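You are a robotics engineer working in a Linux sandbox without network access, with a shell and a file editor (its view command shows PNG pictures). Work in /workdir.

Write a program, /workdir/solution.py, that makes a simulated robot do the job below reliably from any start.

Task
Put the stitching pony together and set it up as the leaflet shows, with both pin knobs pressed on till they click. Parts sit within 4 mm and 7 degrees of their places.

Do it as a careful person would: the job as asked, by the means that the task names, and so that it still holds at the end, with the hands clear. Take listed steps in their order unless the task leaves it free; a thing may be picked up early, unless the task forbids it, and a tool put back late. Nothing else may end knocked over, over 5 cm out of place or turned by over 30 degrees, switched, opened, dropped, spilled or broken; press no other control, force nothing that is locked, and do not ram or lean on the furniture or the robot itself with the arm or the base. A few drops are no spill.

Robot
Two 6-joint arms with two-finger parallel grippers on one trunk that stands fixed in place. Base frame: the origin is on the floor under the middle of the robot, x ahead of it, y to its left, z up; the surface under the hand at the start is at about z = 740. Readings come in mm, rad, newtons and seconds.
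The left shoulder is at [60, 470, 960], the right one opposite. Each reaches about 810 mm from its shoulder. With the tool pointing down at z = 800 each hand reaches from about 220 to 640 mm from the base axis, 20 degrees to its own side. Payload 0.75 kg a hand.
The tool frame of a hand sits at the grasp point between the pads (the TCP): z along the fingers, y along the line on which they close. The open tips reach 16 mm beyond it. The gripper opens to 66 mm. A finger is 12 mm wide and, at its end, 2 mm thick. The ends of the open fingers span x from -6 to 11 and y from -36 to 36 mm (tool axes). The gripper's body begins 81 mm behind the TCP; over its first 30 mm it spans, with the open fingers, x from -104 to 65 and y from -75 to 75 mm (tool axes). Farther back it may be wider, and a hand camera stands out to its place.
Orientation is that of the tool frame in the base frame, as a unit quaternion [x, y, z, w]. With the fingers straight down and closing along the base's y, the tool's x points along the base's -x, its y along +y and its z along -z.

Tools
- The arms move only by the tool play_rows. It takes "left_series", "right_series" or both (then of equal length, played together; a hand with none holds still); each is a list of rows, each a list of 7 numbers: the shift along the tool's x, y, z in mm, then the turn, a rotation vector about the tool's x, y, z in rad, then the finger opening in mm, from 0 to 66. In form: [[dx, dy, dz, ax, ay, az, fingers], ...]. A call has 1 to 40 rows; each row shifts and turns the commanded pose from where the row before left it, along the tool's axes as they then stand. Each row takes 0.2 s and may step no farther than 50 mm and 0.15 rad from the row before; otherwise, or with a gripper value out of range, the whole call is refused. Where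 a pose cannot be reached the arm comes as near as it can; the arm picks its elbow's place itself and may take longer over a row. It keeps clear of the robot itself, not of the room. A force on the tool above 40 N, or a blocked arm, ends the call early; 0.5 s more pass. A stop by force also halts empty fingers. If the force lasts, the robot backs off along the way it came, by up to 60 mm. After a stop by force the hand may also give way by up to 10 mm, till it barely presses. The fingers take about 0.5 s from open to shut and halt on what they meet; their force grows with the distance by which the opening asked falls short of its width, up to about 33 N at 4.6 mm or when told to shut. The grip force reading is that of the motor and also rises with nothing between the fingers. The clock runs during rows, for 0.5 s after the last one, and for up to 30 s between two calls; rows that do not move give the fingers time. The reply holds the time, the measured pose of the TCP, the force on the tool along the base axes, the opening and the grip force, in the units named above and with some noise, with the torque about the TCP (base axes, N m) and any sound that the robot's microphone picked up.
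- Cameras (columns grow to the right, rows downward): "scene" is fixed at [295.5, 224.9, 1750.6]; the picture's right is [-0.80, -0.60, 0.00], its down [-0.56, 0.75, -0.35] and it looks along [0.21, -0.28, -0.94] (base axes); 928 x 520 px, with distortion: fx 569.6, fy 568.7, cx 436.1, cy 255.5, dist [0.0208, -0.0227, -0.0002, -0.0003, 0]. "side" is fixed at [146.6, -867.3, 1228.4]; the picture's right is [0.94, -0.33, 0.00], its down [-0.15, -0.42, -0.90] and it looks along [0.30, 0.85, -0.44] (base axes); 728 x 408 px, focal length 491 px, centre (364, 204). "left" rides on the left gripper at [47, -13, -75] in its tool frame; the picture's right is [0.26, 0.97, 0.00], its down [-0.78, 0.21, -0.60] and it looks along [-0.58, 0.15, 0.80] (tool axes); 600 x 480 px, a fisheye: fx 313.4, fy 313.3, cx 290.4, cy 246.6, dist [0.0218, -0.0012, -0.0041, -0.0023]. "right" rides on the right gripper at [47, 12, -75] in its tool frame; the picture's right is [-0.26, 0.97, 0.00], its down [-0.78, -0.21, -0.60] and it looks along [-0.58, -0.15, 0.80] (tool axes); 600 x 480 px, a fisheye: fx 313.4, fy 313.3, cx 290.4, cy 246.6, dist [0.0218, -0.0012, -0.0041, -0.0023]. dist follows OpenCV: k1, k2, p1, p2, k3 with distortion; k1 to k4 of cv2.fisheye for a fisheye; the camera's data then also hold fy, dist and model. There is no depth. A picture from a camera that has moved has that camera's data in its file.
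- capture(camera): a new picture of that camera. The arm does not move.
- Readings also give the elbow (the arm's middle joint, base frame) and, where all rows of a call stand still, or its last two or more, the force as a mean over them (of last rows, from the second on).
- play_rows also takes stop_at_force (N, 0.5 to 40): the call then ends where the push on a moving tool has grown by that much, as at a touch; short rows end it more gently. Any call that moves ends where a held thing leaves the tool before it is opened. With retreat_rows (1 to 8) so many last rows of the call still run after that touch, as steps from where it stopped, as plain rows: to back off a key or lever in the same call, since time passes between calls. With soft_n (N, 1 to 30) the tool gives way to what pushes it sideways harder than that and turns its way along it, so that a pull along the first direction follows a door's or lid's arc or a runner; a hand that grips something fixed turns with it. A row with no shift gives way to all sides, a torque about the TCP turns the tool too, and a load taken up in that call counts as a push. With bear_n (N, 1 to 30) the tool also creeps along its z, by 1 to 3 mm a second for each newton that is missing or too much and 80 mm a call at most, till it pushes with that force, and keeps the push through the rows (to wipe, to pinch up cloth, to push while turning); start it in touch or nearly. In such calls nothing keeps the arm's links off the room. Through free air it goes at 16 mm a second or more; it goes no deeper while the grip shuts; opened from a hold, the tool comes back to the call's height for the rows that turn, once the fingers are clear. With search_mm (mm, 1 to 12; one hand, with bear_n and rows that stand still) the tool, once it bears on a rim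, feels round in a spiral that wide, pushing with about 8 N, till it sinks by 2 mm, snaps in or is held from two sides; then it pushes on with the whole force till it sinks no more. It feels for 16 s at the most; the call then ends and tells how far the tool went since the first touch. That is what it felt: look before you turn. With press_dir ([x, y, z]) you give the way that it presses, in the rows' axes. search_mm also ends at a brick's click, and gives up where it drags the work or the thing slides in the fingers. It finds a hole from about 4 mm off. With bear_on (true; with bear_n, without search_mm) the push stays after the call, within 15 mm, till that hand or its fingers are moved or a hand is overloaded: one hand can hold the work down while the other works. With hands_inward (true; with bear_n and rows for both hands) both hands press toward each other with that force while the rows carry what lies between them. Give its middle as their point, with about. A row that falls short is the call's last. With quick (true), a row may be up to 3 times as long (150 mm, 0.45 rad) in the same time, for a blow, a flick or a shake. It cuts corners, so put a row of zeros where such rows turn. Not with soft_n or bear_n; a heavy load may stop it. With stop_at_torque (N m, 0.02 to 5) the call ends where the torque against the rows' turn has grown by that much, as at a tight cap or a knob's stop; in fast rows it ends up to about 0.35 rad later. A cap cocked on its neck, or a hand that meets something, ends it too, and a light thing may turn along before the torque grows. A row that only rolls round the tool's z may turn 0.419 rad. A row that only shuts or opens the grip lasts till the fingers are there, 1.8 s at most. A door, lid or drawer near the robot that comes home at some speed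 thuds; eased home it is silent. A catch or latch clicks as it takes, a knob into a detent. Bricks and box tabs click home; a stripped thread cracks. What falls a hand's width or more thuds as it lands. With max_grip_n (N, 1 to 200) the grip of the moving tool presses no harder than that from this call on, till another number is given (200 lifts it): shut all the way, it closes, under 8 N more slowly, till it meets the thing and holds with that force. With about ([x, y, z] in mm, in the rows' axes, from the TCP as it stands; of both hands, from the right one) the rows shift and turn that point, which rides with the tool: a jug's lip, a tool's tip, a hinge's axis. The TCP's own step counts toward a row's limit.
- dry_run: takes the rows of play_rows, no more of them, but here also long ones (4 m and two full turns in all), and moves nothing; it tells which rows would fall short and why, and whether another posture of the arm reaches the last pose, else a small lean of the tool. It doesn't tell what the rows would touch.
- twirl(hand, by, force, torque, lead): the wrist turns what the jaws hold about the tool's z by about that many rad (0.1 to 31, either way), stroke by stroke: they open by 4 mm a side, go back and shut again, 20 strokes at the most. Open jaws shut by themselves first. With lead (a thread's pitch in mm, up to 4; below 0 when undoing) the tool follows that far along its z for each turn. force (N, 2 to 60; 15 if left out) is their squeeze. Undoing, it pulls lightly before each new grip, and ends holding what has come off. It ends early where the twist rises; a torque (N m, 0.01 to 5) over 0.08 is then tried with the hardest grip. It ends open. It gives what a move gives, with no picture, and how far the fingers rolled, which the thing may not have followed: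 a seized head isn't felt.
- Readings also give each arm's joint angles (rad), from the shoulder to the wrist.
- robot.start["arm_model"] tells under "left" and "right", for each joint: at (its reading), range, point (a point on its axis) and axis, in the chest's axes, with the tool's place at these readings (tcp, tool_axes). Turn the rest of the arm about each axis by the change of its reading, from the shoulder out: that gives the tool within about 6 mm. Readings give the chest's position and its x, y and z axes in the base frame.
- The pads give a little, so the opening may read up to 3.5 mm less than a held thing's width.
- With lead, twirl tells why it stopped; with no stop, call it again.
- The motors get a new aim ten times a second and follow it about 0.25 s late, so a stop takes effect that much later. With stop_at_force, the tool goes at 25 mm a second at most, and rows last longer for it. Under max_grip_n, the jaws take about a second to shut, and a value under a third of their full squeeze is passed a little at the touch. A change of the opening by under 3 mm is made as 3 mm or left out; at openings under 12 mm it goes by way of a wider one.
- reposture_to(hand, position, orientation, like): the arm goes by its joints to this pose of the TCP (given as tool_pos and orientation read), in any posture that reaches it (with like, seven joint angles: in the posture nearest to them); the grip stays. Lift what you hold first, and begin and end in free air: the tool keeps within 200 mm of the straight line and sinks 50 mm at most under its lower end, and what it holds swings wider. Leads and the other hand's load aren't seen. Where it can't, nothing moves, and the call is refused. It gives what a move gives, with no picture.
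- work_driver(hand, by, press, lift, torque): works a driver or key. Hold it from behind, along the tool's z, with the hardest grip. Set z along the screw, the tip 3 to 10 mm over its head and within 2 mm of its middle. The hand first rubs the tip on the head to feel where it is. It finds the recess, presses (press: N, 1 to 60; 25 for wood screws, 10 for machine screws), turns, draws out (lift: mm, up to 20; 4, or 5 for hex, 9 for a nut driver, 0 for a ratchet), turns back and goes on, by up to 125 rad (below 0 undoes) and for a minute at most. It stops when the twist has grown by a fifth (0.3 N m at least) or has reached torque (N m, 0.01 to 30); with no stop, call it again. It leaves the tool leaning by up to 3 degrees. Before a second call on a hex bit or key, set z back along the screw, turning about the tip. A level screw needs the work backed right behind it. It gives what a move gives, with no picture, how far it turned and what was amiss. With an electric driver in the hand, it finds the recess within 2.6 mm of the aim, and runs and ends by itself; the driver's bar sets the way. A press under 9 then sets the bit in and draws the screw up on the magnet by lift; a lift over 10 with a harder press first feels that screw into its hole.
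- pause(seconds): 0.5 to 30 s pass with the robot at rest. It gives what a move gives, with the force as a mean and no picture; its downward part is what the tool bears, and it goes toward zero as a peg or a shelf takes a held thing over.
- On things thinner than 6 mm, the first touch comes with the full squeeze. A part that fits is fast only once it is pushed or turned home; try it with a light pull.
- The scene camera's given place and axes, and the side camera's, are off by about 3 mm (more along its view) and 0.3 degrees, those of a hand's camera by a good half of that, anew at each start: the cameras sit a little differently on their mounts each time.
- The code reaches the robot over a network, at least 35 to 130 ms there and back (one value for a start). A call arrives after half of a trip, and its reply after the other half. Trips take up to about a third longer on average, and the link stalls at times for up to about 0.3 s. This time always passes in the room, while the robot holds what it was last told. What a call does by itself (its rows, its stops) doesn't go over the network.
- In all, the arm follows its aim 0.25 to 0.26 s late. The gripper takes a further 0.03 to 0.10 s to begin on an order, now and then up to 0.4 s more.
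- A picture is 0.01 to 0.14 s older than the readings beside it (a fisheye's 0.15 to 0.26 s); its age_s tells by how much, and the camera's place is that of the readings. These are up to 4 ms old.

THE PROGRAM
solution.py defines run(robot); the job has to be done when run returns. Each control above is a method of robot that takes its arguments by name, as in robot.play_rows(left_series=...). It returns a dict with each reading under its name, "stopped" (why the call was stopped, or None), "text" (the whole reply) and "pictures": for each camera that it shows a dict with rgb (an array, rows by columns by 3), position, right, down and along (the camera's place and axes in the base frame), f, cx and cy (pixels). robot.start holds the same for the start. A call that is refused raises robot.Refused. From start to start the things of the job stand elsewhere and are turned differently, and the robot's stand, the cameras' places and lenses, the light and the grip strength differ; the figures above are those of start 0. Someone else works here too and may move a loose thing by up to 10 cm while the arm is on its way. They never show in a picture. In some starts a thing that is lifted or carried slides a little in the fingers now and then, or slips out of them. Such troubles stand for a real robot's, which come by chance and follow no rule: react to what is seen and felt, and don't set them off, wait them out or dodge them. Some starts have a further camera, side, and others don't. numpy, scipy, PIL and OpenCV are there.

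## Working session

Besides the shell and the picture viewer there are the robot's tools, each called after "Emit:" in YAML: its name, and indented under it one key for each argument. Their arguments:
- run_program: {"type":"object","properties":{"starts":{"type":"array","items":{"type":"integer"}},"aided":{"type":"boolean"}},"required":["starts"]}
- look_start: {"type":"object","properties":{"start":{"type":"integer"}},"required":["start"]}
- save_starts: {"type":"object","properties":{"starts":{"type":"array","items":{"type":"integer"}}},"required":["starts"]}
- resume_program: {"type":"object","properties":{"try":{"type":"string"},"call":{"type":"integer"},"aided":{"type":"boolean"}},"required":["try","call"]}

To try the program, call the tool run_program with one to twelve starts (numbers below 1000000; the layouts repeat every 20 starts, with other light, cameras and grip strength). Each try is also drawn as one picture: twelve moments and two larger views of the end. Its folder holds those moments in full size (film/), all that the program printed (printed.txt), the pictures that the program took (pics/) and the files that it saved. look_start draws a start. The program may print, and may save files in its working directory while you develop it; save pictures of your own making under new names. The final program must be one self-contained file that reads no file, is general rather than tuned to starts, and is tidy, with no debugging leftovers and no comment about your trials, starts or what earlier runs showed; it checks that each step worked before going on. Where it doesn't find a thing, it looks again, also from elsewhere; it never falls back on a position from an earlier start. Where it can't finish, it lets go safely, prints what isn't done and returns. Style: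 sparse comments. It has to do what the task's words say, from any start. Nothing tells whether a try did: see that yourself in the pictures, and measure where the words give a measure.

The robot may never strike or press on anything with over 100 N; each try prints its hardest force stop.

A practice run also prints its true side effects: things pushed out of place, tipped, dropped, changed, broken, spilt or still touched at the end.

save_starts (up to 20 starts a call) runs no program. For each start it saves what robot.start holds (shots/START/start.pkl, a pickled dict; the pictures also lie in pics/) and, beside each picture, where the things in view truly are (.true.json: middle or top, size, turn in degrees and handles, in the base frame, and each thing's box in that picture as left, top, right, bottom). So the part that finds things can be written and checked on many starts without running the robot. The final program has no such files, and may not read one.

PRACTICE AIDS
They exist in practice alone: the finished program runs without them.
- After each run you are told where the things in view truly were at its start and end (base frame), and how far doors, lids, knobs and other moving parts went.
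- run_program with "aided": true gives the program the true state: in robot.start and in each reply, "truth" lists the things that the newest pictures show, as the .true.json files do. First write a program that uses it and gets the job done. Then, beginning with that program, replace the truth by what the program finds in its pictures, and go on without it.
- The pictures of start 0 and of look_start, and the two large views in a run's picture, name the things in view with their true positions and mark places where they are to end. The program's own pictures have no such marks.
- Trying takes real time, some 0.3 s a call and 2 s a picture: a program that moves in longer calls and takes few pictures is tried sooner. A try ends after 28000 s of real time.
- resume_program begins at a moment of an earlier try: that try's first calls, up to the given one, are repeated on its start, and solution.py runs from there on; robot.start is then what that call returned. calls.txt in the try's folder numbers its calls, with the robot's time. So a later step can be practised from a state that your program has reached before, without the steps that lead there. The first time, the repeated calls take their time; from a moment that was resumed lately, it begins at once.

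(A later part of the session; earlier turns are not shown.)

```bash
cd /workdir; cat src/l_handle.py
```

```text
# ---------------------------------------------------------------- handling the parts

def foremost(thing, way):
    """The middle of the end of a thing that points along way."""
    own, P = way @ thing.pose[:3, :3], thing.shape.skin
    reach = P @ (own.round() if np.abs(own).max() > .97 else own)
    return apply(thing.pose, P[reach > reach.max() - 1.2].mean(0))


def has_moved(thing, T, shift=4., turn=6.):
    distance, turned = thing.kind.apart(T, thing.T)
    return distance > shift or turned > turn * DEG


class Worker(Watcher):
    def __init__(self, robot):
        super().__init__(robot)
        self.steps = leaflet_steps(self.scene.base)
        self.seats = [seat for step in self.steps for seat in step]

    def fetch(self, thing, hop):
        """Picks a thing up, unless a close look shows that it needs another plan."""
        arm, planned = self.arms[hop.hand], thing.T
        grasp = inv(thing.pose) @ hop.start.T @ hop.grasp

        def tool(back):
            return thing.pose @ grasp @ pose(-EZ * back)
        if not self.confirm(thing, arm, near=arm.posture(tool(BACK_OFF))) or has_moved(thing, planned, 3, 4):
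            return
        self.spread(arm, hop.opening)
        thing.shunned.append(grasp)
        self.reach(arm, tool(BACK_OFF))
        shot = self.shoot(arm.hand)
        if thing not in self.look(arm.hand, [self.scene.base, thing], shot) and self.scene.presence(shot, thing) < .4:
            thing.lose()
        if not thing.found or has_moved(thing, planned, 6, 8):
            del thing.shunned[-1:]
            return
        arm.glide(tool(22))
        self.look(arm.hand, [thing])
        arm.settle(tool(20), within=1.5, axis=arm.tool[:3, 2], tries=4)
        arm.glide(tool(0))
        arm.settle(tool(0), within=1.2, tries=3)
        self.look(arm.hand, [thing])
        self.take_hold(arm, thing, hop)
        self.look(arm.hand, [thing])
        if thing is self.scene.base:
            arm.glide(shifted(arm.tool, hop.start.way), 6, still=1)
        elif not self.draw(arm, hop.start.way) and hop.start.seat:
            return self.lodge(arm, hop.start, [arm.hand])
        self.look(arm.hand, [thing])
        note('  lifted', arm.limb.width, between(grasp, inv(thing.T)) * np.repeat([1, 1 / DEG], 3))

    def take_hold(self, arm, thing, hop):
        """Shuts the fingers on a thing, which lines up between them."""
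        arm.grip(0.)
        note('  gripped', arm.limb.width, hop.width)
        if abs(arm.limb.width + 1 - hop.width) > 4.5:
            raise Trouble('missed the %s' % thing.kind.name)
        arm.held, arm.hold, arm.goal, thing.searches, thing.doubted = thing, arm.limb.width, hop.end, 0, False
        self.clicked = False
        middle, axis = apply(hop.grasp, PAD), hop.grasp[:3, 1]
        across = arm.tool[:3, 1] @ thing.pose[:3, :3]
        spin_to = np.arctan2(across[1], across[0]) - np.arctan2(axis[1], axis[0]) if thing.kind.turned else 0
        thing.attach(arm.limb.tool, pose(R=rz(spin_to)))
        thing.loosen(spread_of(thing.T, (.8, 3, .8), (4, 2, 4), middle))
        R = turn_onto(thing.T[:3, :3] @ axis, EY) @ thing.T[:3, :3]
        X = pose(apply(thing.T, middle) * [1, 0, 1] - R @ middle, R)
        self.scene.correct(thing, arm.limb.tool, X, np.linalg.inv(spread_of(X, (1e3, .3, 1e3), (1, 1e3, 1), middle)))

    def draw(self, arm, shift):
        """Draws the held thing free; False, and back where it was, if it sticks."""
        start = arm.tool
        for T in (shifted(start, unit(shift) * min(14, norm(shift))), shifted(start, shift)):
            arm.glide(T, 6, still=1)
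            note('  draw', arm.miss(T, TIP) @ unit(shift))
            if arm.miss(T, TIP) @ unit(shift) < -6:
                arm.glide(start, 4)
                return False
        return True

    def deliver(self, arm):
        """Takes what a hand holds to its goal or, if it can't, to a free place."""
        thing, goal = arm.held, arm.goal
        if thing is self.scene.base:
            return self.leave(arm, arm.hold + 9)
        station = goal and goal.held_as(inv(thing.T), arm.hold, arm.hand) or self.refuge(arm)
        note('  deliver', thing.kind.name, 'seat' if station.seat else 'relay', station.T[:3, 3], station.T[2, :3])
        thing.attach(thing.parent, inv(station.twin(HANDS.index(arm.hand), 0)))
        arm.goal, grip = None, thing.T
        for extra in (30, 0):
            T = shifted(station.T, station.way + extra * unit(station.way)) @ inv(thing.T)
            if not extra:
                self.reach(arm, T)
            elif slack(arm.posture(T)) < 0 or station.room.arm_gap(arm.limb, arm.posture(T)[None], arm.hold, 8)[0] < 5:
                continue
            else:
                self.go(arm, arm.posture(T))
            self.look(arm.hand, [self.scene.base, thing])
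            if has_moved(thing, grip, 5, 6):
                arm.goal = goal
                return
        self.insert(arm, station) if station.seat else self.set_down(arm, station)
        if goal and not arm.held:
            del thing.shunned[-1:]

    def refuge(self, arm):
        thing, room = arm.held, Room(self.scene, [arm.held])
        Ts, charges = free_places(self.scene, thing.kind, room, np.array(thing.kind.rests))
        charges += np.maximum(norm((Ts[:, :3, 3] - arm.limb.origin)[:, :2]) - 540, 0) / 15
        charges += norm(Ts[:, :3, 3] - thing.middle) / 150 + 10 * (thing.kind.turned & (np.abs(Ts[:, 2, 2]) < .99))
        grasp = Grasps([inv(thing.T)], [arm.hold], [0.])
        for k in np.argsort(charges)[:1200]:
            station = Station(self.scene, thing.kind, Ts[k], room, grasps=grasp).held_as(grasp.T[0], arm.hold, arm.hand)
            if station and station.cost.min() < 4 + 3 * RNG.exponential():
                return station
        raise Trouble('no place to put the %s down' % thing.kind.name)

    def feed(self, arm, tool, point, out, end, force=0.):
        """Moves the tool in to the end, pressing up to a force where it is held back; gives how far out it stays."""
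        def left():
            return arm.miss(tool(0), point) @ out
        push = 3
        for s in np.r_[np.arange(left() - 3, end + 1, -3), end]:
            if left() > s:
                arm.glide(tool(s), 3)
                note('  feed', s, arm.miss(tool(s), point), arm.force)
            while left() > s + 3.2 and push <= force and not self.clicked:
                arm.press(tool(left()), point, -out * push)
                note('    push', push, arm.miss(tool(s), point), arm.force)
                push += 3 * (left() > s + 3.2)
            if left() > s + 3.2 or self.clicked:
                break
        return left()

    def let_go(self, arm, opening):
        thing = arm.held
        arm.follow(np.array([arm.q]))
        arm.held = None
        thing.attach(thing.seat and self.scene.base)
        arm.grip(opening)
        arm.glide(arm.tool @ pose(-EZ * BACK_OFF), still=1)

    def set_down(self, arm, station):
        thing = arm.held

        def tool(s):
            return shifted(station.T, EZ * s) @ inv(thing.T)
        self.clicked = False
        arm.glide(tool(5))
        point = apply(inv(arm.tool), foremost(thing, -EZ))
        self.feed(arm, tool, point, EZ, -8)
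        note('  down', between(station.T, thing.pose) * np.repeat([1, 1 / DEG], 3))
        self.leave(arm, station.opening[0])

    def leave(self, arm, opening):
        """Lets go of a thing on the table, and sees how it has come to rest."""
        thing = arm.held
        self.let_go(arm, opening)
        rest = resting(thing.kind, thing.pose, 30, 30)
        thing.put(thing.pose if rest is None else rest, None, 2.5, 3)
        if thing not in self.look(arm.hand, [thing]):
            self.confirm(thing, arm)

    def insert(self, arm, station):
        """Feeds the held part into its seat under the eyes of both hands, and lets it go there."""
        thing, seat, other = arm.held, station.seat, self.other(arm)
        things, out = self.beside(seat) + [thing], seat.outward

        def tool(s):
            return shifted(seat.place(s), offset) @ inv(thing.T)

        def look():
            self.watch(cameras, things)
            return seat.gauge(thing.pose)
        offset, grip, inside, self.clicked = np.zeros(3), thing.T, seat.travel - 3.5, False
        P = apply(thing.pose, thing.shape.skin)
        lead = P[P @ out < (P @ out).min() + 25]
        lead = lead[::1 + len(lead) // 16]
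        sweep = [solid for T in (tool(seat.travel), tool(station.short), tool(station.short) @ pose(-EZ * BACK_OFF))
                 for solid in arm.limb.solids(q=arm.posture(T))]
        sight = unit(lead.mean(0) - arm.limb.camera.pose[:3, 3])
        cameras = [other.hand] * self.peer(other, np.vstack([lead, lead - 14 * out]), things, sweep, across=sight) + [arm.hand]
        look()
        if seat.kind is WASHER and self.push(other, seat.host, sweep):
            cameras = [arm.hand]
        try:
            for attempt in range(6):
                offset = unit(np.cross(out, RNG.normal(size=3))) * min(max(attempt - 1, 0), 2)
                arm.glide(tool(seat.travel + 6), 4)
                if has_moved(thing, grip, 8, 9):
                    arm.goal = station
                    return self.ease(other)
                look()
                note('  doubt', np.sqrt(np.diag(thing.doubt(seat.guide))) * np.repeat([1, 1 / DEG], 3))
                point = apply(inv(arm.tool), foremost(thing, -out))
                arm.settle(tool(seat.travel + 2.5), point, .7, out)
                left = self.feed(arm, tool, point, out, inside - 3.5, 0 if seat.upright else seat.force)
                if left > inside and seat.upright and not self.clicked:
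                    arm.feel(-out)
                    miss = arm.miss(tool(0), point)
                    left, offset = miss @ out, offset + miss - out * (miss @ out)
                    note('  FELT', thing.kind.name, left, offset)
                if left < inside and not self.clicked:
                    self.feed(arm, tool, point, out, station.short or -6, seat.force)
                self.jolt(seat)
                left, aside, tilt = look()
                note('  gauge', left, aside, tilt / DEG)
                if self.clicked or left < inside and aside < 5:
                    break
            else:
                raise Trouble('the %s does not go in' % thing.kind.name)
            if not seat.clicked:
                self.press_on(arm, seat, tool(0), point, out)
                look()
        except Trouble:
            if not arm.holds() or not self.clicked and self.draw(arm, tool(seat.travel + 10)[:3, 3] - arm.tool[:3, 3]):
                raise
        self.lodge(arm, station, cameras)

    def beside(self, seat):
        """The things that bear on a seat."""
        hosted = [other.thing for other in self.seats if other.thing and other is not seat and seat.host in (other, other.host or 0)]
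        return [seat.holder] + hosted

    def jolt(self, seat):
        """Allows for the things round a seat having given way to a push."""
        for thing in self.beside(seat)[1:]:
            thing.loosen(spread_of(thing.T, .3 + 2 * np.abs(thing.seat.out * [1, 1, 0]), .6, thing.shape.middle))

    def lodge(self, arm, station, cameras):
        """Lets go of a part in its seat, and sees how it sits."""
        thing, seat = arm.held, station.seat
        drop = abs(seat.gauge(thing.pose)[0] * seat.out[2])
        if seat.holder is self.scene.base:
            seat.thing, thing.seat, seat.clicked = thing, seat, seat.clicked or self.clicked
        self.let_go(arm, min(arm.hold + 1 + 2 * station.spare, OPEN))
        self.ease(self.other(arm))
        thing.forget(spread_of(thing.T, 1.2 + .6 * drop * np.abs(seat.out), 2, thing.shape.middle))
        seen = self.watch(cameras, self.beside(seat) + [thing])
        note('  SEATED', thing.kind.name, thing in seen, np.array(seat.gauge(thing.pose)) * [1, 1, 1 / DEG], between(seat.T, thing.T) * np.repeat([1, 1 / DEG], 3))
        if thing not in seen:
            self.confirm(thing)

    def press_on(self, arm, seat, T, point, out):
        """Presses ever harder until the catch clicks."""
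        for force in range(6, 36, 4):
            if not self.clicked:
                arm.press(T, point, -out * force)
                note('  press', force, arm.miss(T, point), arm.force)
        seat.clicked = self.clicked
        arm.press(arm.tool, point, -out)

    def touch(self, arm, thing, T, way, opening, gap):
        """Brings the fingers to a gap short of a thing; gives the pose in which they meet it."""
        touch = inv(thing.pose) @ T
        self.clicked = False
        self.spread(arm, opening)
        self.reach(arm, shifted(T, -gap * way))
        self.look(arm.hand, [self.scene.base, thing])
        return thing.pose @ touch

    def touching(self, arm, seat, keep_off=()):
        thing, out = seat.thing, seat.outward
        room, left = Room(self.scene, [thing], keep_off), max(seat.gauge(thing.pose)[0], 0)
        return touches(thing, room, arm.limb, foremost(thing, out), -out, seat.straddle, left)

    def push(self, arm, seat, keep_off=()):
        """Pushes a part home with the fingertips, and keeps them there; False if they can't get at it."""
        thing, out = seat.thing, seat.outward
        T, cost = self.touching(arm, seat, self.other(arm).limb.solids() + list(keep_off))
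        note('  SHOVE', thing.kind.name, arm.hand, seat.gauge(thing.pose)[0], cost)
        if np.isinf(cost):
            return False
        T = self.touch(arm, thing, T, -out, seat.straddle, 16)
        point, left = tip_corner(-out @ T[:3, :3]), max(seat.gauge(thing.pose)[0], 0)

        def tool(s):
            return shifted(T, out * (s - left))
        arm.settle(tool(left + 5), point, 1., out)
        arm.pushing = seat
        went = np.clip(left - self.feed(arm, tool, point, out, -8, min(seat.force + 6 * seat.mends * seat.upright, 30)), 0, left)
        if not seat.clicked:
            self.press_on(arm, seat, tool(0), point, out)
        for moved in [thing] + [other.thing for other in self.seats if other.host is seat and other.thing]:
            moved.T = shifted(moved.T, -seat.out * went)
            moved.loosen(spread_of(moved.T, 1 + (1.5 + went / 5) * np.abs(seat.out), 1.5, moved.shape.middle))
        return True

    def ease(self, arm):
        """Takes the fingertips off the part on which they push."""
        seat, arm.pushing = arm.pushing, None
        if seat:
            arm.glide(shifted(arm.tool, seat.outward * 20), still=1)
            self.jolt(seat)
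            self.look(arm.hand, self.beside(seat) + [seat.thing])
            note('  SHOVED', seat.kind.name, np.array(seat.gauge(seat.thing.pose)) * [1, 1, 1 / DEG])

    def shove(self, seat):
        """Pushes a part home; for the washer, the other hand holds the draw bar in."""
        bar = seat.kind is WASHER and seat.host
        self.park()
        arm = min(self.arms.values(), key=lambda arm: min(self.touching(arm, seat)[1], 99) + (
            bar and min(self.touching(self.other(arm), bar)[1], 30)))
        if bar and not self.push(self.other(arm), bar) and self.push(arm, bar):
            self.ease(arm)
        if not self.push(arm, seat):
            raise Trouble('no way to push the %s home' % seat.kind.name)
        self.ease(arm)
        self.ease(self.other(arm))

    def nudge(self, arm, thing, T, shift, end):
        """Pushes or hooks a thing over the table with the side of the fingertips."""
        self.park(self.other(arm))
        T = self.touch(arm, thing, T, unit(shift), NUDGE_OPENING, 7)
        arm.settle(shifted(T, -7 * unit(shift)), within=1.5, tries=2)
        arm.glide(shifted(T, shift), 5, still=1)
        note('  nudge', arm.miss(shifted(T, shift), TIP), arm.force)
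        arm.glide(shifted(arm.tool, EZ * 30 - 5 * unit(shift)), still=1)
        thing.put(end, None, 6, 8)
        thing.searches, thing.shunned, thing.nudged = 0, [], thing.nudged + 1
        self.confirm(thing, arm)
        note('  NUDGED', thing.found, thing.middle - apply(end, thing.shape.middle), thing.kind.apart(end, thing.pose)[1] / DEG)

    def recover(self):
        """Takes stock after a trouble, and draws the empty hands back."""
        for arm in self.arms.values():
            self.ease(arm)
            if arm.held and not arm.holds():
                arm.held.lose()
                arm.held = arm.goal = None
            if not arm.held and np.abs(arm.q - PARK[arm.hand]).max() > .1:
                if arm.limb.width > arm.opening + 4:
                    arm.grip(min(arm.limb.width + 10, OPEN))
                Ts = [arm.tool] + [shifted(arm.tool, 45 * unit(EZ * up - arm.tool[:3, 2])) for up in (0, 1, 9)]
                Q = arm.posture(np.array(Ts))
                k = np.argmax(self.room(arm).arm_gap(arm.limb, Q, arm.limb.width, 30) - 100 * (slack(Q) < -.04) - [5, 0, 3, 6])
                if k:
                    arm.glide(Ts[k], still=1)
```

```bash
cd /workdir; cat dev/ed.py dev/build.py dev/L.sh; cat dev/wrap.py | head -80; grep -n "look.*reel pin" runs/029_start27/log.txt | awk '{print $0}' | sed -n '1,400p' | cut -c1-130 | awk 'NR%4==0' | head -60
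```

```text
def sub(f,a,b,n=1):
    f='/workdir/src/'+f if not f.startswith('/') else f
    s=open(f).read(); assert s.count(a)>=1,(f,a); assert n==0 or s.count(a)==1,('many',f,a); open(f,'w').write(s.replace(a,b))
def cut(f,a,b,new):
    f='/workdir/src/'+f
    s=open(f).read(); i=s.index(a); j=s.index(b,i+1) if b else len(s); open(f,'w').write(s[:i]+new+s[j:])
"""build.py [final] [key=value ...]"""
import glob,sys,json,re
def source(): return '\n\n'.join(open(f).read().rstrip('\n')+'\n' for f in sorted(glob.glob('/workdir/src/[a-z]_*.py')))
if __name__=='__main__':
    s=source()
    if 'final' in sys.argv: s=re.sub(r'(?m)^ *note\(.*\n','',s)
    else:
        s='import os; os.environ["OMP_NUM_THREADS"]=os.environ["OPENBLAS_NUM_THREADS"]="1"\n'+s+''.join(open('/workdir/dev/'+a[4:]).read() for a in sys.argv if a.startswith('exp='))+open('/workdir/dev/wrap.py').read()
        json.dump({k:(int(v) if v.isdigit() else v) for k,v in (a.split('=') for a in sys.argv[1:])},open('/workdir/dev/cfg.json','w'))
    compile(s,'solution.py','exec'); open('/workdir/solution.py','w').write(s)
#!/bin/bash
# L.sh run : the main events of a log
grep -hE "PLAN|SEATED|TROUBLE|CRASH|MEND|MISSING|HINT|FOUND|TOUR|TEXT|PRINT|== end|FINAL|STAGE|NUDGE|FRAIL|SHOVE|VET|DRAG|BASE|FELT" /workdir/runs/$1/log.txt | cut -c1-${2:-170}
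# ---- dev wrapper
import pickle as _pk, time as _time, json as _json, os as _os, traceback as _tb
np.set_printoptions(suppress=True, precision=2, linewidth=220, floatmode='fixed')
_S = dict(calls=0, pics=0, t=0.)
def _f(x):
    if isinstance(x, (float, np.floating)): return '%.2f' % x
    if isinstance(x, np.ndarray): return '[' + ' '.join('%.1f' % v for v in x.ravel()) + ']'
    if isinstance(x, (tuple, list)): return '(' + ' '.join(map(_f, x)) + ')'
    return str(x).replace('\n', '|')
_KINDS = {k: v for k, v in globals().items() if isinstance(v, Kind)}
_FIX = {**_KINDS, **{k + '.shape': v.shape for k, v in _KINDS.items()}, 'PALM': PALM, 'UNK': UNKNOWN, 'UL': UPPER_LINK, 'FL': FORE_LINK, 'F1': FINGER_SHADOWS[1], 'F2': FINGER_SHADOWS[-1]}
_FIX.update({'class.' + k: v for k, v in list(globals().items()) if isinstance(v, type) and v.__module__ == Kind.__module__})
class _P(_pk.Pickler):
    ids = {id(v): k for k, v in _FIX.items()}
    def persistent_id(self, o): return 'robot' if isinstance(o, _Robot) else self.ids.get(id(o))
class _U(_pk.Unpickler):
    def persistent_load(self, k): return _S.get('robot') if k == 'robot' else _FIX[k]
def note(*a):
    if isinstance(a[0], np.ndarray): return
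    if isinstance(a[0], Shot):
        s = a[0]; s.refresh()
        with open('shots.pkl', 'ab') as f: _P(f).dump(dict(n=s.number, call=_S['calls'], name=s.name, pose=s.pose, bodies=s.world.bodies(), blockers=s.blockers))
        return
    with open('log.txt', 'a') as f: f.write('%d/%d %s\n' % (_S['calls'], _S['pics'], ' '.join(map(_f, a))))
class _Robot:
    def __init__(self, r): self.r, self.start, self.Refused = r, r.start, r.Refused
    def __getattr__(self, name):
        def call(**k):
            _S['calls'] += 1
            out = getattr(self.r, name)(**k)
            if name == 'capture':
                _S['pics'] += 1
                p = dict(out['pictures'][k['camera']]); ok, buf = cv2.imencode('.png', p.pop('rgb'), [cv2.IMWRITE_PNG_COMPRESSION, 1])
                _os.makedirs('my', exist_ok=True); _pk.dump((p, buf), open('my/%d.pkl' % _S['pics'], 'wb'))
            else:
                _S['t'] = out.get('t', _S['t'])
                odd = [l for l in out['text'].split('\n') if not l.startswith(('t:', 'left_', 'right_', 'chest', 'left joints', 'right joints', 'stopped'))]
                if odd or out['stopped']: note('  TEXT', out['stopped'], odd)
            return out
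        return call
_shoot = Rig.shoot
def _shoot2(self, name):
    s = _shoot(self, name); s.number = _S['pics']; return s
Rig.shoot = _shoot2
_advance = Job.advance
def _advance2(self):
    if not any(a.held for a in self.arms.values()):
        with open('snap%d.pkl' % _S['calls'], 'wb') as f: _P(f).dump((self, {k: _S[k] for k in ('calls', 'pics')}))
    note('== advance', 'cpu', _time.process_time(), 't', _S['t'])
    if _S['calls'] > _CFG.get('calls', 3000): return False
    if _CFG.get('seats') is not None and sum(t.seat is not None for t in self.scene.parts) >= _CFG['seats']: return False
    return _advance(self)
Job.advance = _advance2
_run = run
def run(robot):
    global _CFG, Job
    cv2.setNumThreads(1)
    _CFG = _json.load(open('/workdir/dev/cfg.json'))
    _S['robot'] = robot = _Robot(robot)
    if _CFG.get('resume'):
        job, st = _U(open(_CFG['resume'], 'rb')).load(); _S.update(st)
        [(a.__dict__.setdefault('pushing', None), a.__dict__.setdefault('told', a.opening)) for a in job.arms.values()]; [s.__dict__.update({k: v for k, v in n.__dict__.items() if k not in s.__dict__ or k in ('force', 'out', 'T', 'lean')}) for s, n in zip(job.seats, [x for st in leaflet_steps(None) for x in st])]
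        job.take(robot.start); Job = lambda r: job
    import builtins; builtins.print = lambda *a: note('PRINT', *a)
    try: _run(robot)
    except Exception: note('CRASH', _tb.format_exc()[-1500:])
    note('== end', 'cpu', _time.process_time(), 't', _S['t'])
875:760/231     look left reel pin (True 0 0.91 93 0.46) [0.0 0.0 0.0 -0.0 -0.0 -0.0]
889:770/235     look left reel pin (True 0 0.92 53 0.30) [-0.1 -0.0 0.1 -0.1 0.2 -0.0]
898:777/239     look left reel pin (True 0 0.91 53 0.37) [0.0 -0.0 0.2 -0.0 -0.1 -0.0]
920:797/243     look left reel pin (True 0 0.82 56 0.50) [0.1 0.1 -0.0 -0.3 -0.2 -0.0]
936:811/249     look left reel pin (True 0 0.95 110 0.97) [-0.0 0.0 -0.1 0.0 0.1 0.2]
950:821/253     look left reel pin (True 0 0.78 71 0.46) [0.3 0.1 -0.3 0.1 -0.2 0.0]
959:828/257     look left reel pin (True 0 0.79 71 0.17) [-0.0 -0.0 0.0 -0.1 0.1 -0.0]
982:849/261     look left reel pin (False 0 0.43 90 1.61) [0.0 0.0 0.0 0.0 0.0 0.0]
998:861/267     look left reel pin (False 0 0.08 62 1.24) [0.0 0.0 0.0 0.0 0.0 0.0]
1056:909/281     look left reel pin (True 0 0.89 33 0.41) [-0.0 0.1 -0.1 0.0 0.0 -0.0]
1085:931/285     look left reel pin (True 0 0.68 15 0.22) [0.0 -0.0 0.1 0.0 -0.0 -0.0]
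1163:999/310     look right reel pin (False 0 0.21 31 0.78) [0.0 0.0 0.0 0.0 0.0 0.0]
1201:1030/314     look right reel pin None [0.0 0.0 0.0 0.0 0.0 0.0]
1263:1080/335     look right reel pin (False 0 0.18 28 0.69) [0.0 0.0 0.0 0.0 0.0 0.0]
1295:1105/339     look right reel pin None [0.0 0.0 0.0 0.0 0.0 0.0]
1329:1132/352     look left reel pin (False 0 0.09 68 0.56) [0.0 0.0 0.0 0.0 0.0 0.0]
1351:1149/356     look left reel pin (False 0 0.54 30 2.61) [0.0 0.0 0.0 0.0 0.0 0.0]
```

```bash
cd /workdir; rm -rf /tmp/src_bak4; cp -r src /tmp/src_bak4; sed -n '940,1000p' runs/029_start27/log.txt | cut -c1-170; cat dev/t25.py dev/show.py; grep -h "look.*reel pin" runs/029_start{24,26,31,32,33,34}/log.txt | awk '{print $6,$7,$8,$9}' | tr -d '()' | awk '$1!="None" && $4>=30 {print int($3*10)}' | sort -n | uniq -c
```

```text
815/250   draw -0.63
817/251     look left reel pin (True 0 0.81 69 0.19) [0.1 -0.1 0.1 -0.1 -0.1 0.1]
817/251   lifted 8.50 [-0.0 0.1 0.8 0.1 0.0 0.1]
817/251 == advance cpu 93.73 t 1071.20
817/251   deliver reel pin seat [517.0 33.4 748.0] [-0.0 0.0 1.0]
818/251 travel left miss [0.7 6.8 -14.2 5.4 8.5 -6.3]
819/252     look left base (True 0 0.92 148 0.59) [0.0 0.0 -0.0 0.0 0.0 -0.0]
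819/252     look left reel pin (True 1 0.80 71 1.58) [4.0 1.7 -2.8 2.3 -5.2 0.0]
820/252 travel left miss [0.7 5.3 -14.7 5.1 9.3 -8.9]
821/253     look left base (True 0 0.95 147 0.45) [0.0 -0.0 0.0 0.0 0.0 0.0]
821/253     look left reel pin (True 0 0.78 71 0.46) [0.3 0.1 -0.3 0.1 -0.2 0.0]
822/253 travel right miss [-2.6 2.9 -7.2 9.5 -3.6 -13.2]
823/254     look right base (True 0 0.60 320 1.71) [0.0 0.0 -0.0 0.0 0.0 0.0]
823/254     look right reel pin (False 0 0.29 34 1.80) [0.0 0.0 0.0 0.0 0.0 0.0]
824/255     look left base (True 0 0.95 146 0.40) [0.0 0.0 0.0 0.0 0.0 0.0]
824/255     look left reel pin (True 0 0.81 71 0.14) [0.0 0.0 -0.1 -0.0 0.0 -0.0]
827/256     look right base (True 0 0.58 319 1.09) [0.0 0.0 -0.0 0.0 0.0 0.0]
827/256     look right reel pin (False 0 0.30 36 0.88) [0.0 0.0 0.0 0.0 0.0 0.0]
828/257     look left base (True 0 0.87 144 0.88) [-0.0 0.0 0.0 0.0 0.0 0.0]
828/257     look left reel pin (True 0 0.79 71 0.17) [-0.0 -0.0 0.0 -0.1 0.1 -0.0]
828/257   doubt [0.4 0.2 0.5 0.3 0.5 1.4]
828/257   settle 0 [1.5 0.2 6.7] 0.11 [1.2 0.9 -24.6 3.5 24.1 -3.9]
829/257   settle 1 [1.2 0.3 1.4] 0.24 [0.5 -0.3 -4.1 3.1 2.2 -3.9]
830/257   settle 2 [0.6 0.7 0.1] 0.27 [0.5 -1.0 1.4 2.9 -1.3 -4.2]
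831/257   settle 3 [0.9 -0.2 0.9] 0.19 [0.3 -0.7 -1.2 0.8 -1.3 -0.0]
832/257   settle 4 [-0.2 -0.6 -0.8] 0.20 [0.3 2.7 -2.3 -3.7 -0.2 2.8]
833/257   feed 14.69 [-1.4 0.3 -1.0] [-3.2 3.3 1.3]
834/257   feed 11.69 [-0.3 0.3 2.0] [0.2 -0.7 1.2]
835/257   feed 9.00 [0.3 0.0 3.1] [-1.3 1.5 4.3]
836/257   feed 9.05 [0.5 -0.1 3.0] [-1.5 2.0 5.8]
837/257   feed 6.05 [0.7 -0.3 5.9] [-6.3 6.6 5.6]
838/257     push 3 [0.6 -1.2 5.5] [-2.1 1.8 3.8]
839/257     push 6 [0.2 -0.7 5.6] [-4.7 4.6 4.9]
840/257     push 9 [0.2 -0.6 5.6] [7.5 -6.3 10.2]
842/258     look right base (True 0 0.58 312 1.07) [0.0 0.0 -0.0 0.0 0.0 0.0]
842/258     look right reel pin (False 0 0.51 27 3.06) [0.0 0.0 0.0 0.0 0.0 0.0]
843/259     look left base (True 0 0.85 156 0.83) [-0.0 -0.0 0.0 0.0 0.0 0.0]
843/259     look left reel pin (True 0 0.86 57 1.36) [-1.0 -0.3 0.2 -0.5 1.6 0.0]
843/259   gauge 11.83 0.69 1.51
848/260     look right base (False 0 0.50 312 0.97) [0.0 0.0 0.0 0.0 0.0 0.0]
848/260     look right reel pin (False 0 0.48 57 3.78) [0.0 0.0 0.0 0.0 0.0 0.0]
849/261     look left base (True 0 0.93 167 0.44) [-0.0 -0.0 0.0 0.0 0.0 0.0]
849/261     look left reel pin (False 0 0.43 90 1.61) [0.0 0.0 0.0 0.0 0.0 0.0]
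849/261   SEATED reel pin False [12.0 0.4 1.7] [-0.7 -0.2 12.0 -0.7 1.5 -0.1]
850/261 travel right miss [2.3 -0.8 3.7 -3.5 1.1 -1.6]
851/261 travel left miss [1.4 3.7 -3.4 -0.9 -0.4 1.1]
852/261 travel left miss [0.5 1.1 -1.0 -2.6 0.5 6.8]
853/262     look left base (True 0 0.84 321 0.84) [0.0 0.0 -0.0 0.0 -0.0 0.0]
853/262     look left reel pin (False 0 0.25 87 1.72) [0.0 0.0 0.0 0.0 0.0 0.0]
854/262 travel left miss [0.6 -4.5 -2.3 -5.4 0.4 7.3]
855/263     look left base (True 0 0.91 193 0.88) [0.0 0.0 -0.0 -0.0 -0.0 -0.0]
855/263     look left reel pin (False 0 0.16 70 1.28) [0.0 0.0 0.0 0.0 0.0 0.0]
855/263 == advance cpu 96.93 t 1124.20
858/265 travel left miss [1.1 2.0 -9.3 6.5 8.7 -3.7]
859/266     look left base (True 0 0.85 316 0.80) [-0.0 -0.0 0.0 0.0 0.0 0.0]
859/266     look left reel pin (False 0 0.29 86 1.87) [0.0 0.0 0.0 0.0 0.0 0.0]
860/266 travel left miss [0.4 -4.8 0.5 -4.5 0.2 3.7]
861/267     look left base (True 0 0.92 194 0.52) [0.0 0.0 -0.0 -0.0 -0.0 0.0]
861/267     look left reel pin (False 0 0.08 62 1.24) [0.0 0.0 0.0 0.0 0.0 0.0]
862/267 travel left miss [-0.4 2.5 -5.0 1.3 0.6 -1.7]
863/268     look left base (True 0 0.83 319 1.15) [0.0 0.0 0.0 0.0 0.0 0.0]
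"""t25.py run x,y,z half pics... : crops around a point of the base frame"""
from sv import *
import sys
run=glob.glob('/workdir/runs/'+sys.argv[1]+'*')[0]; R=records(run); ims=[]; p=np.array(eval(sys.argv[2]),float); half=float(sys.argv[3])
for a in sys.argv[4:]:
    raw=a.endswith('r'); n=int(a.rstrip('r')); d=R[n]; v=View('x',picture(run,n)); v.pose,v.blockers=d['pose'],d['blockers']
    B=[T for s,T in d['bodies'] if s is BASE.shape][0]; P=apply(inv(v.pose)@B,p); c=v.lens.project(P); k=240/(half*v.lens.f[0]/norm(P))
    im=draw(v,[] if raw else d['bodies'],k); up=v.lens.project(P+EZ@v.pose[:3,:3])-c
    M=cv2.getRotationMatrix2D(tuple(map(float,c*k)),np.degrees(np.arctan2(up[0],-up[1])),1); M[:,2]+=(240,240)-c*k
    im=cv2.warpAffine(im,M,(480,480)); im=np.uint8(255*(im/255.)**.65); cv2.putText(im,str(n),(5,20),0,.7,(0,255,255),2); ims.append(im)
sheet(ims,min(len(ims),4),'/workdir/v/a.png')
"""show.py run n[:cx,cy,half] ... -> v/a.png"""
from sv import *
import sys
run=glob.glob('/workdir/runs/'+sys.argv[1]+'*')[0]; R=records(run); ims=[]
for a in sys.argv[2:]:
    raw=a.endswith('r'); a=a.rstrip('r'); n,_,box=a.partition(':'); n=int(n); d=R.get(n); v=View('x',picture(run,n))
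    k=1. if not box else 300/int(box.split(',')[2])
    if d: v.pose,v.blockers=d['pose'],d['blockers']
    im=draw(v,d['bodies'] if d and not raw else [],k)
    if box:
        cx,cy,h=map(int,box.split(',')); x0,y0=max(int((cx-h)*k),0),max(int((cy-.8*h)*k),0); im=im[y0:y0+480,x0:x0+600].copy()
    cv2.putText(im,str(n),(5,20),0,.7,(0,255,255),2); ims.append(im)
sheet(ims,min(len(ims),3),'/workdir/v/a.png',(600,480) if len(ims)>1 else None)
      5 5
      7 6
     54 7
     96 8
     52 9
```

```bash
cd /workdir/dev; python3 t25.py 029_start27 -110,-28,35 70 257 259 261 262r 263r 266r 267r 352r
```

```text
(no output)
```

View /workdir/v/a.png

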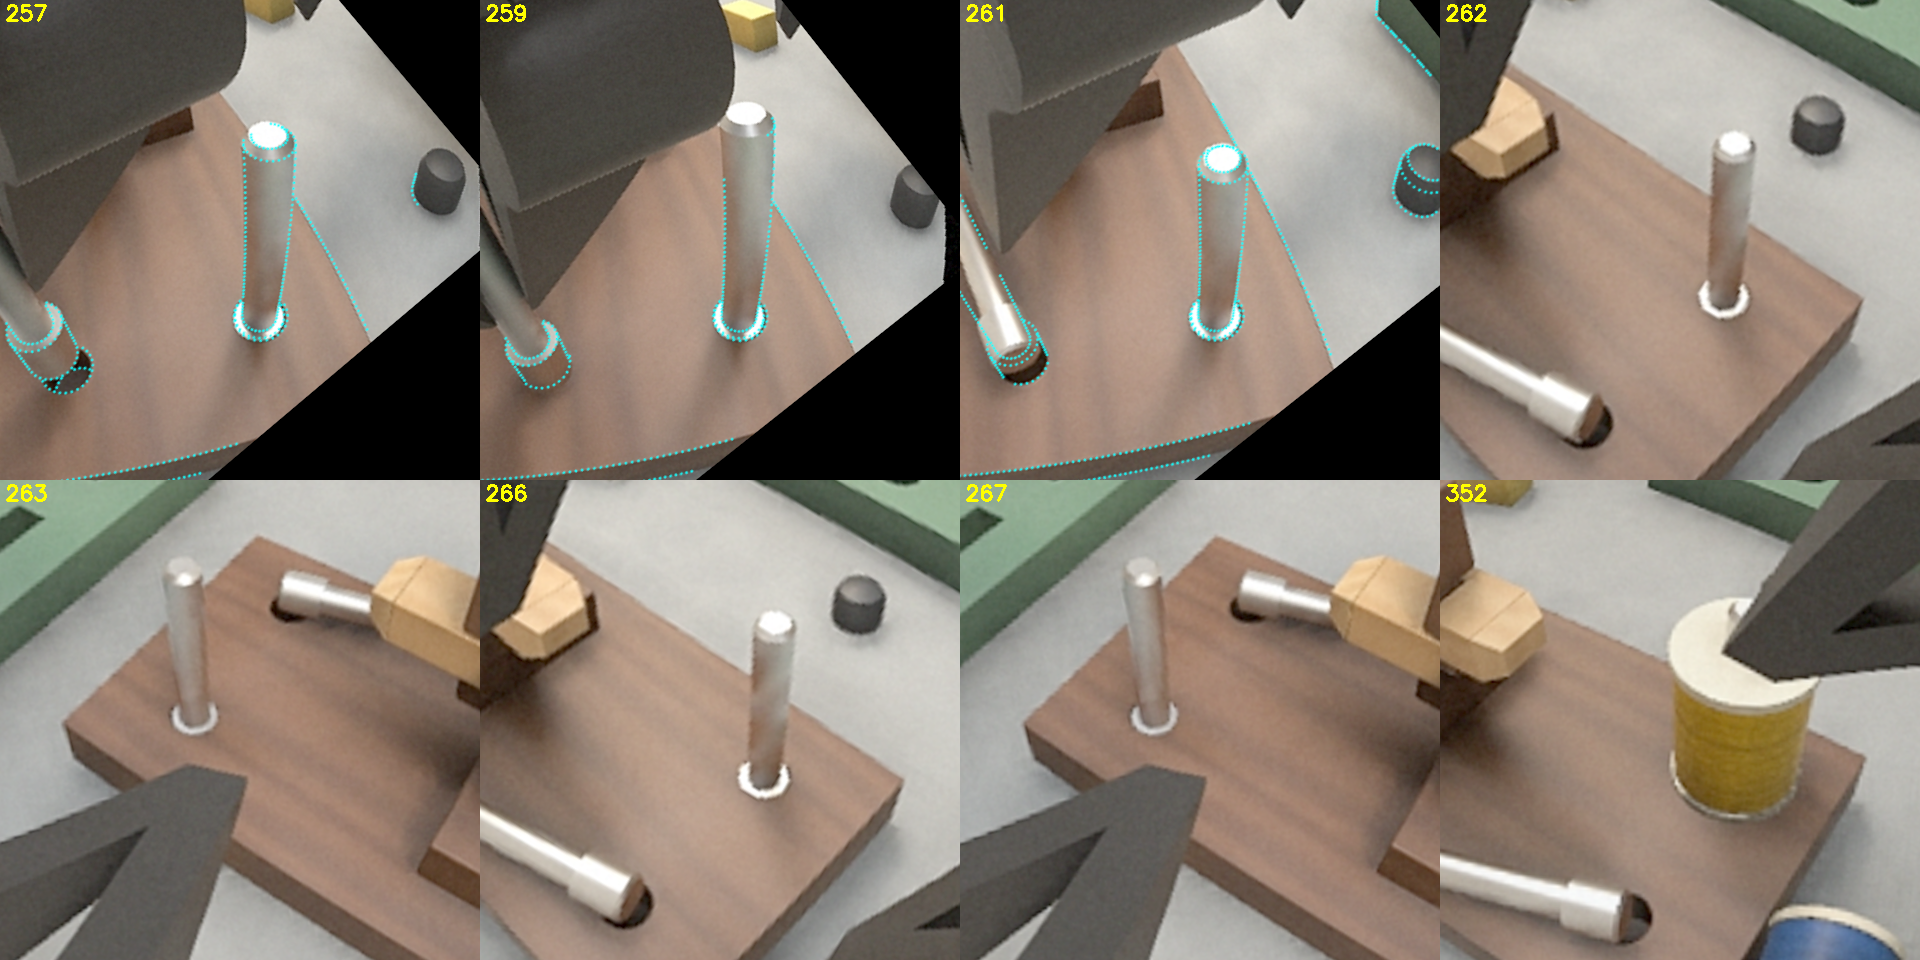

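```bash
cd /workdir/dev; python3 show.py 029_start27 254 258 258r
```

```text
(no output)
```

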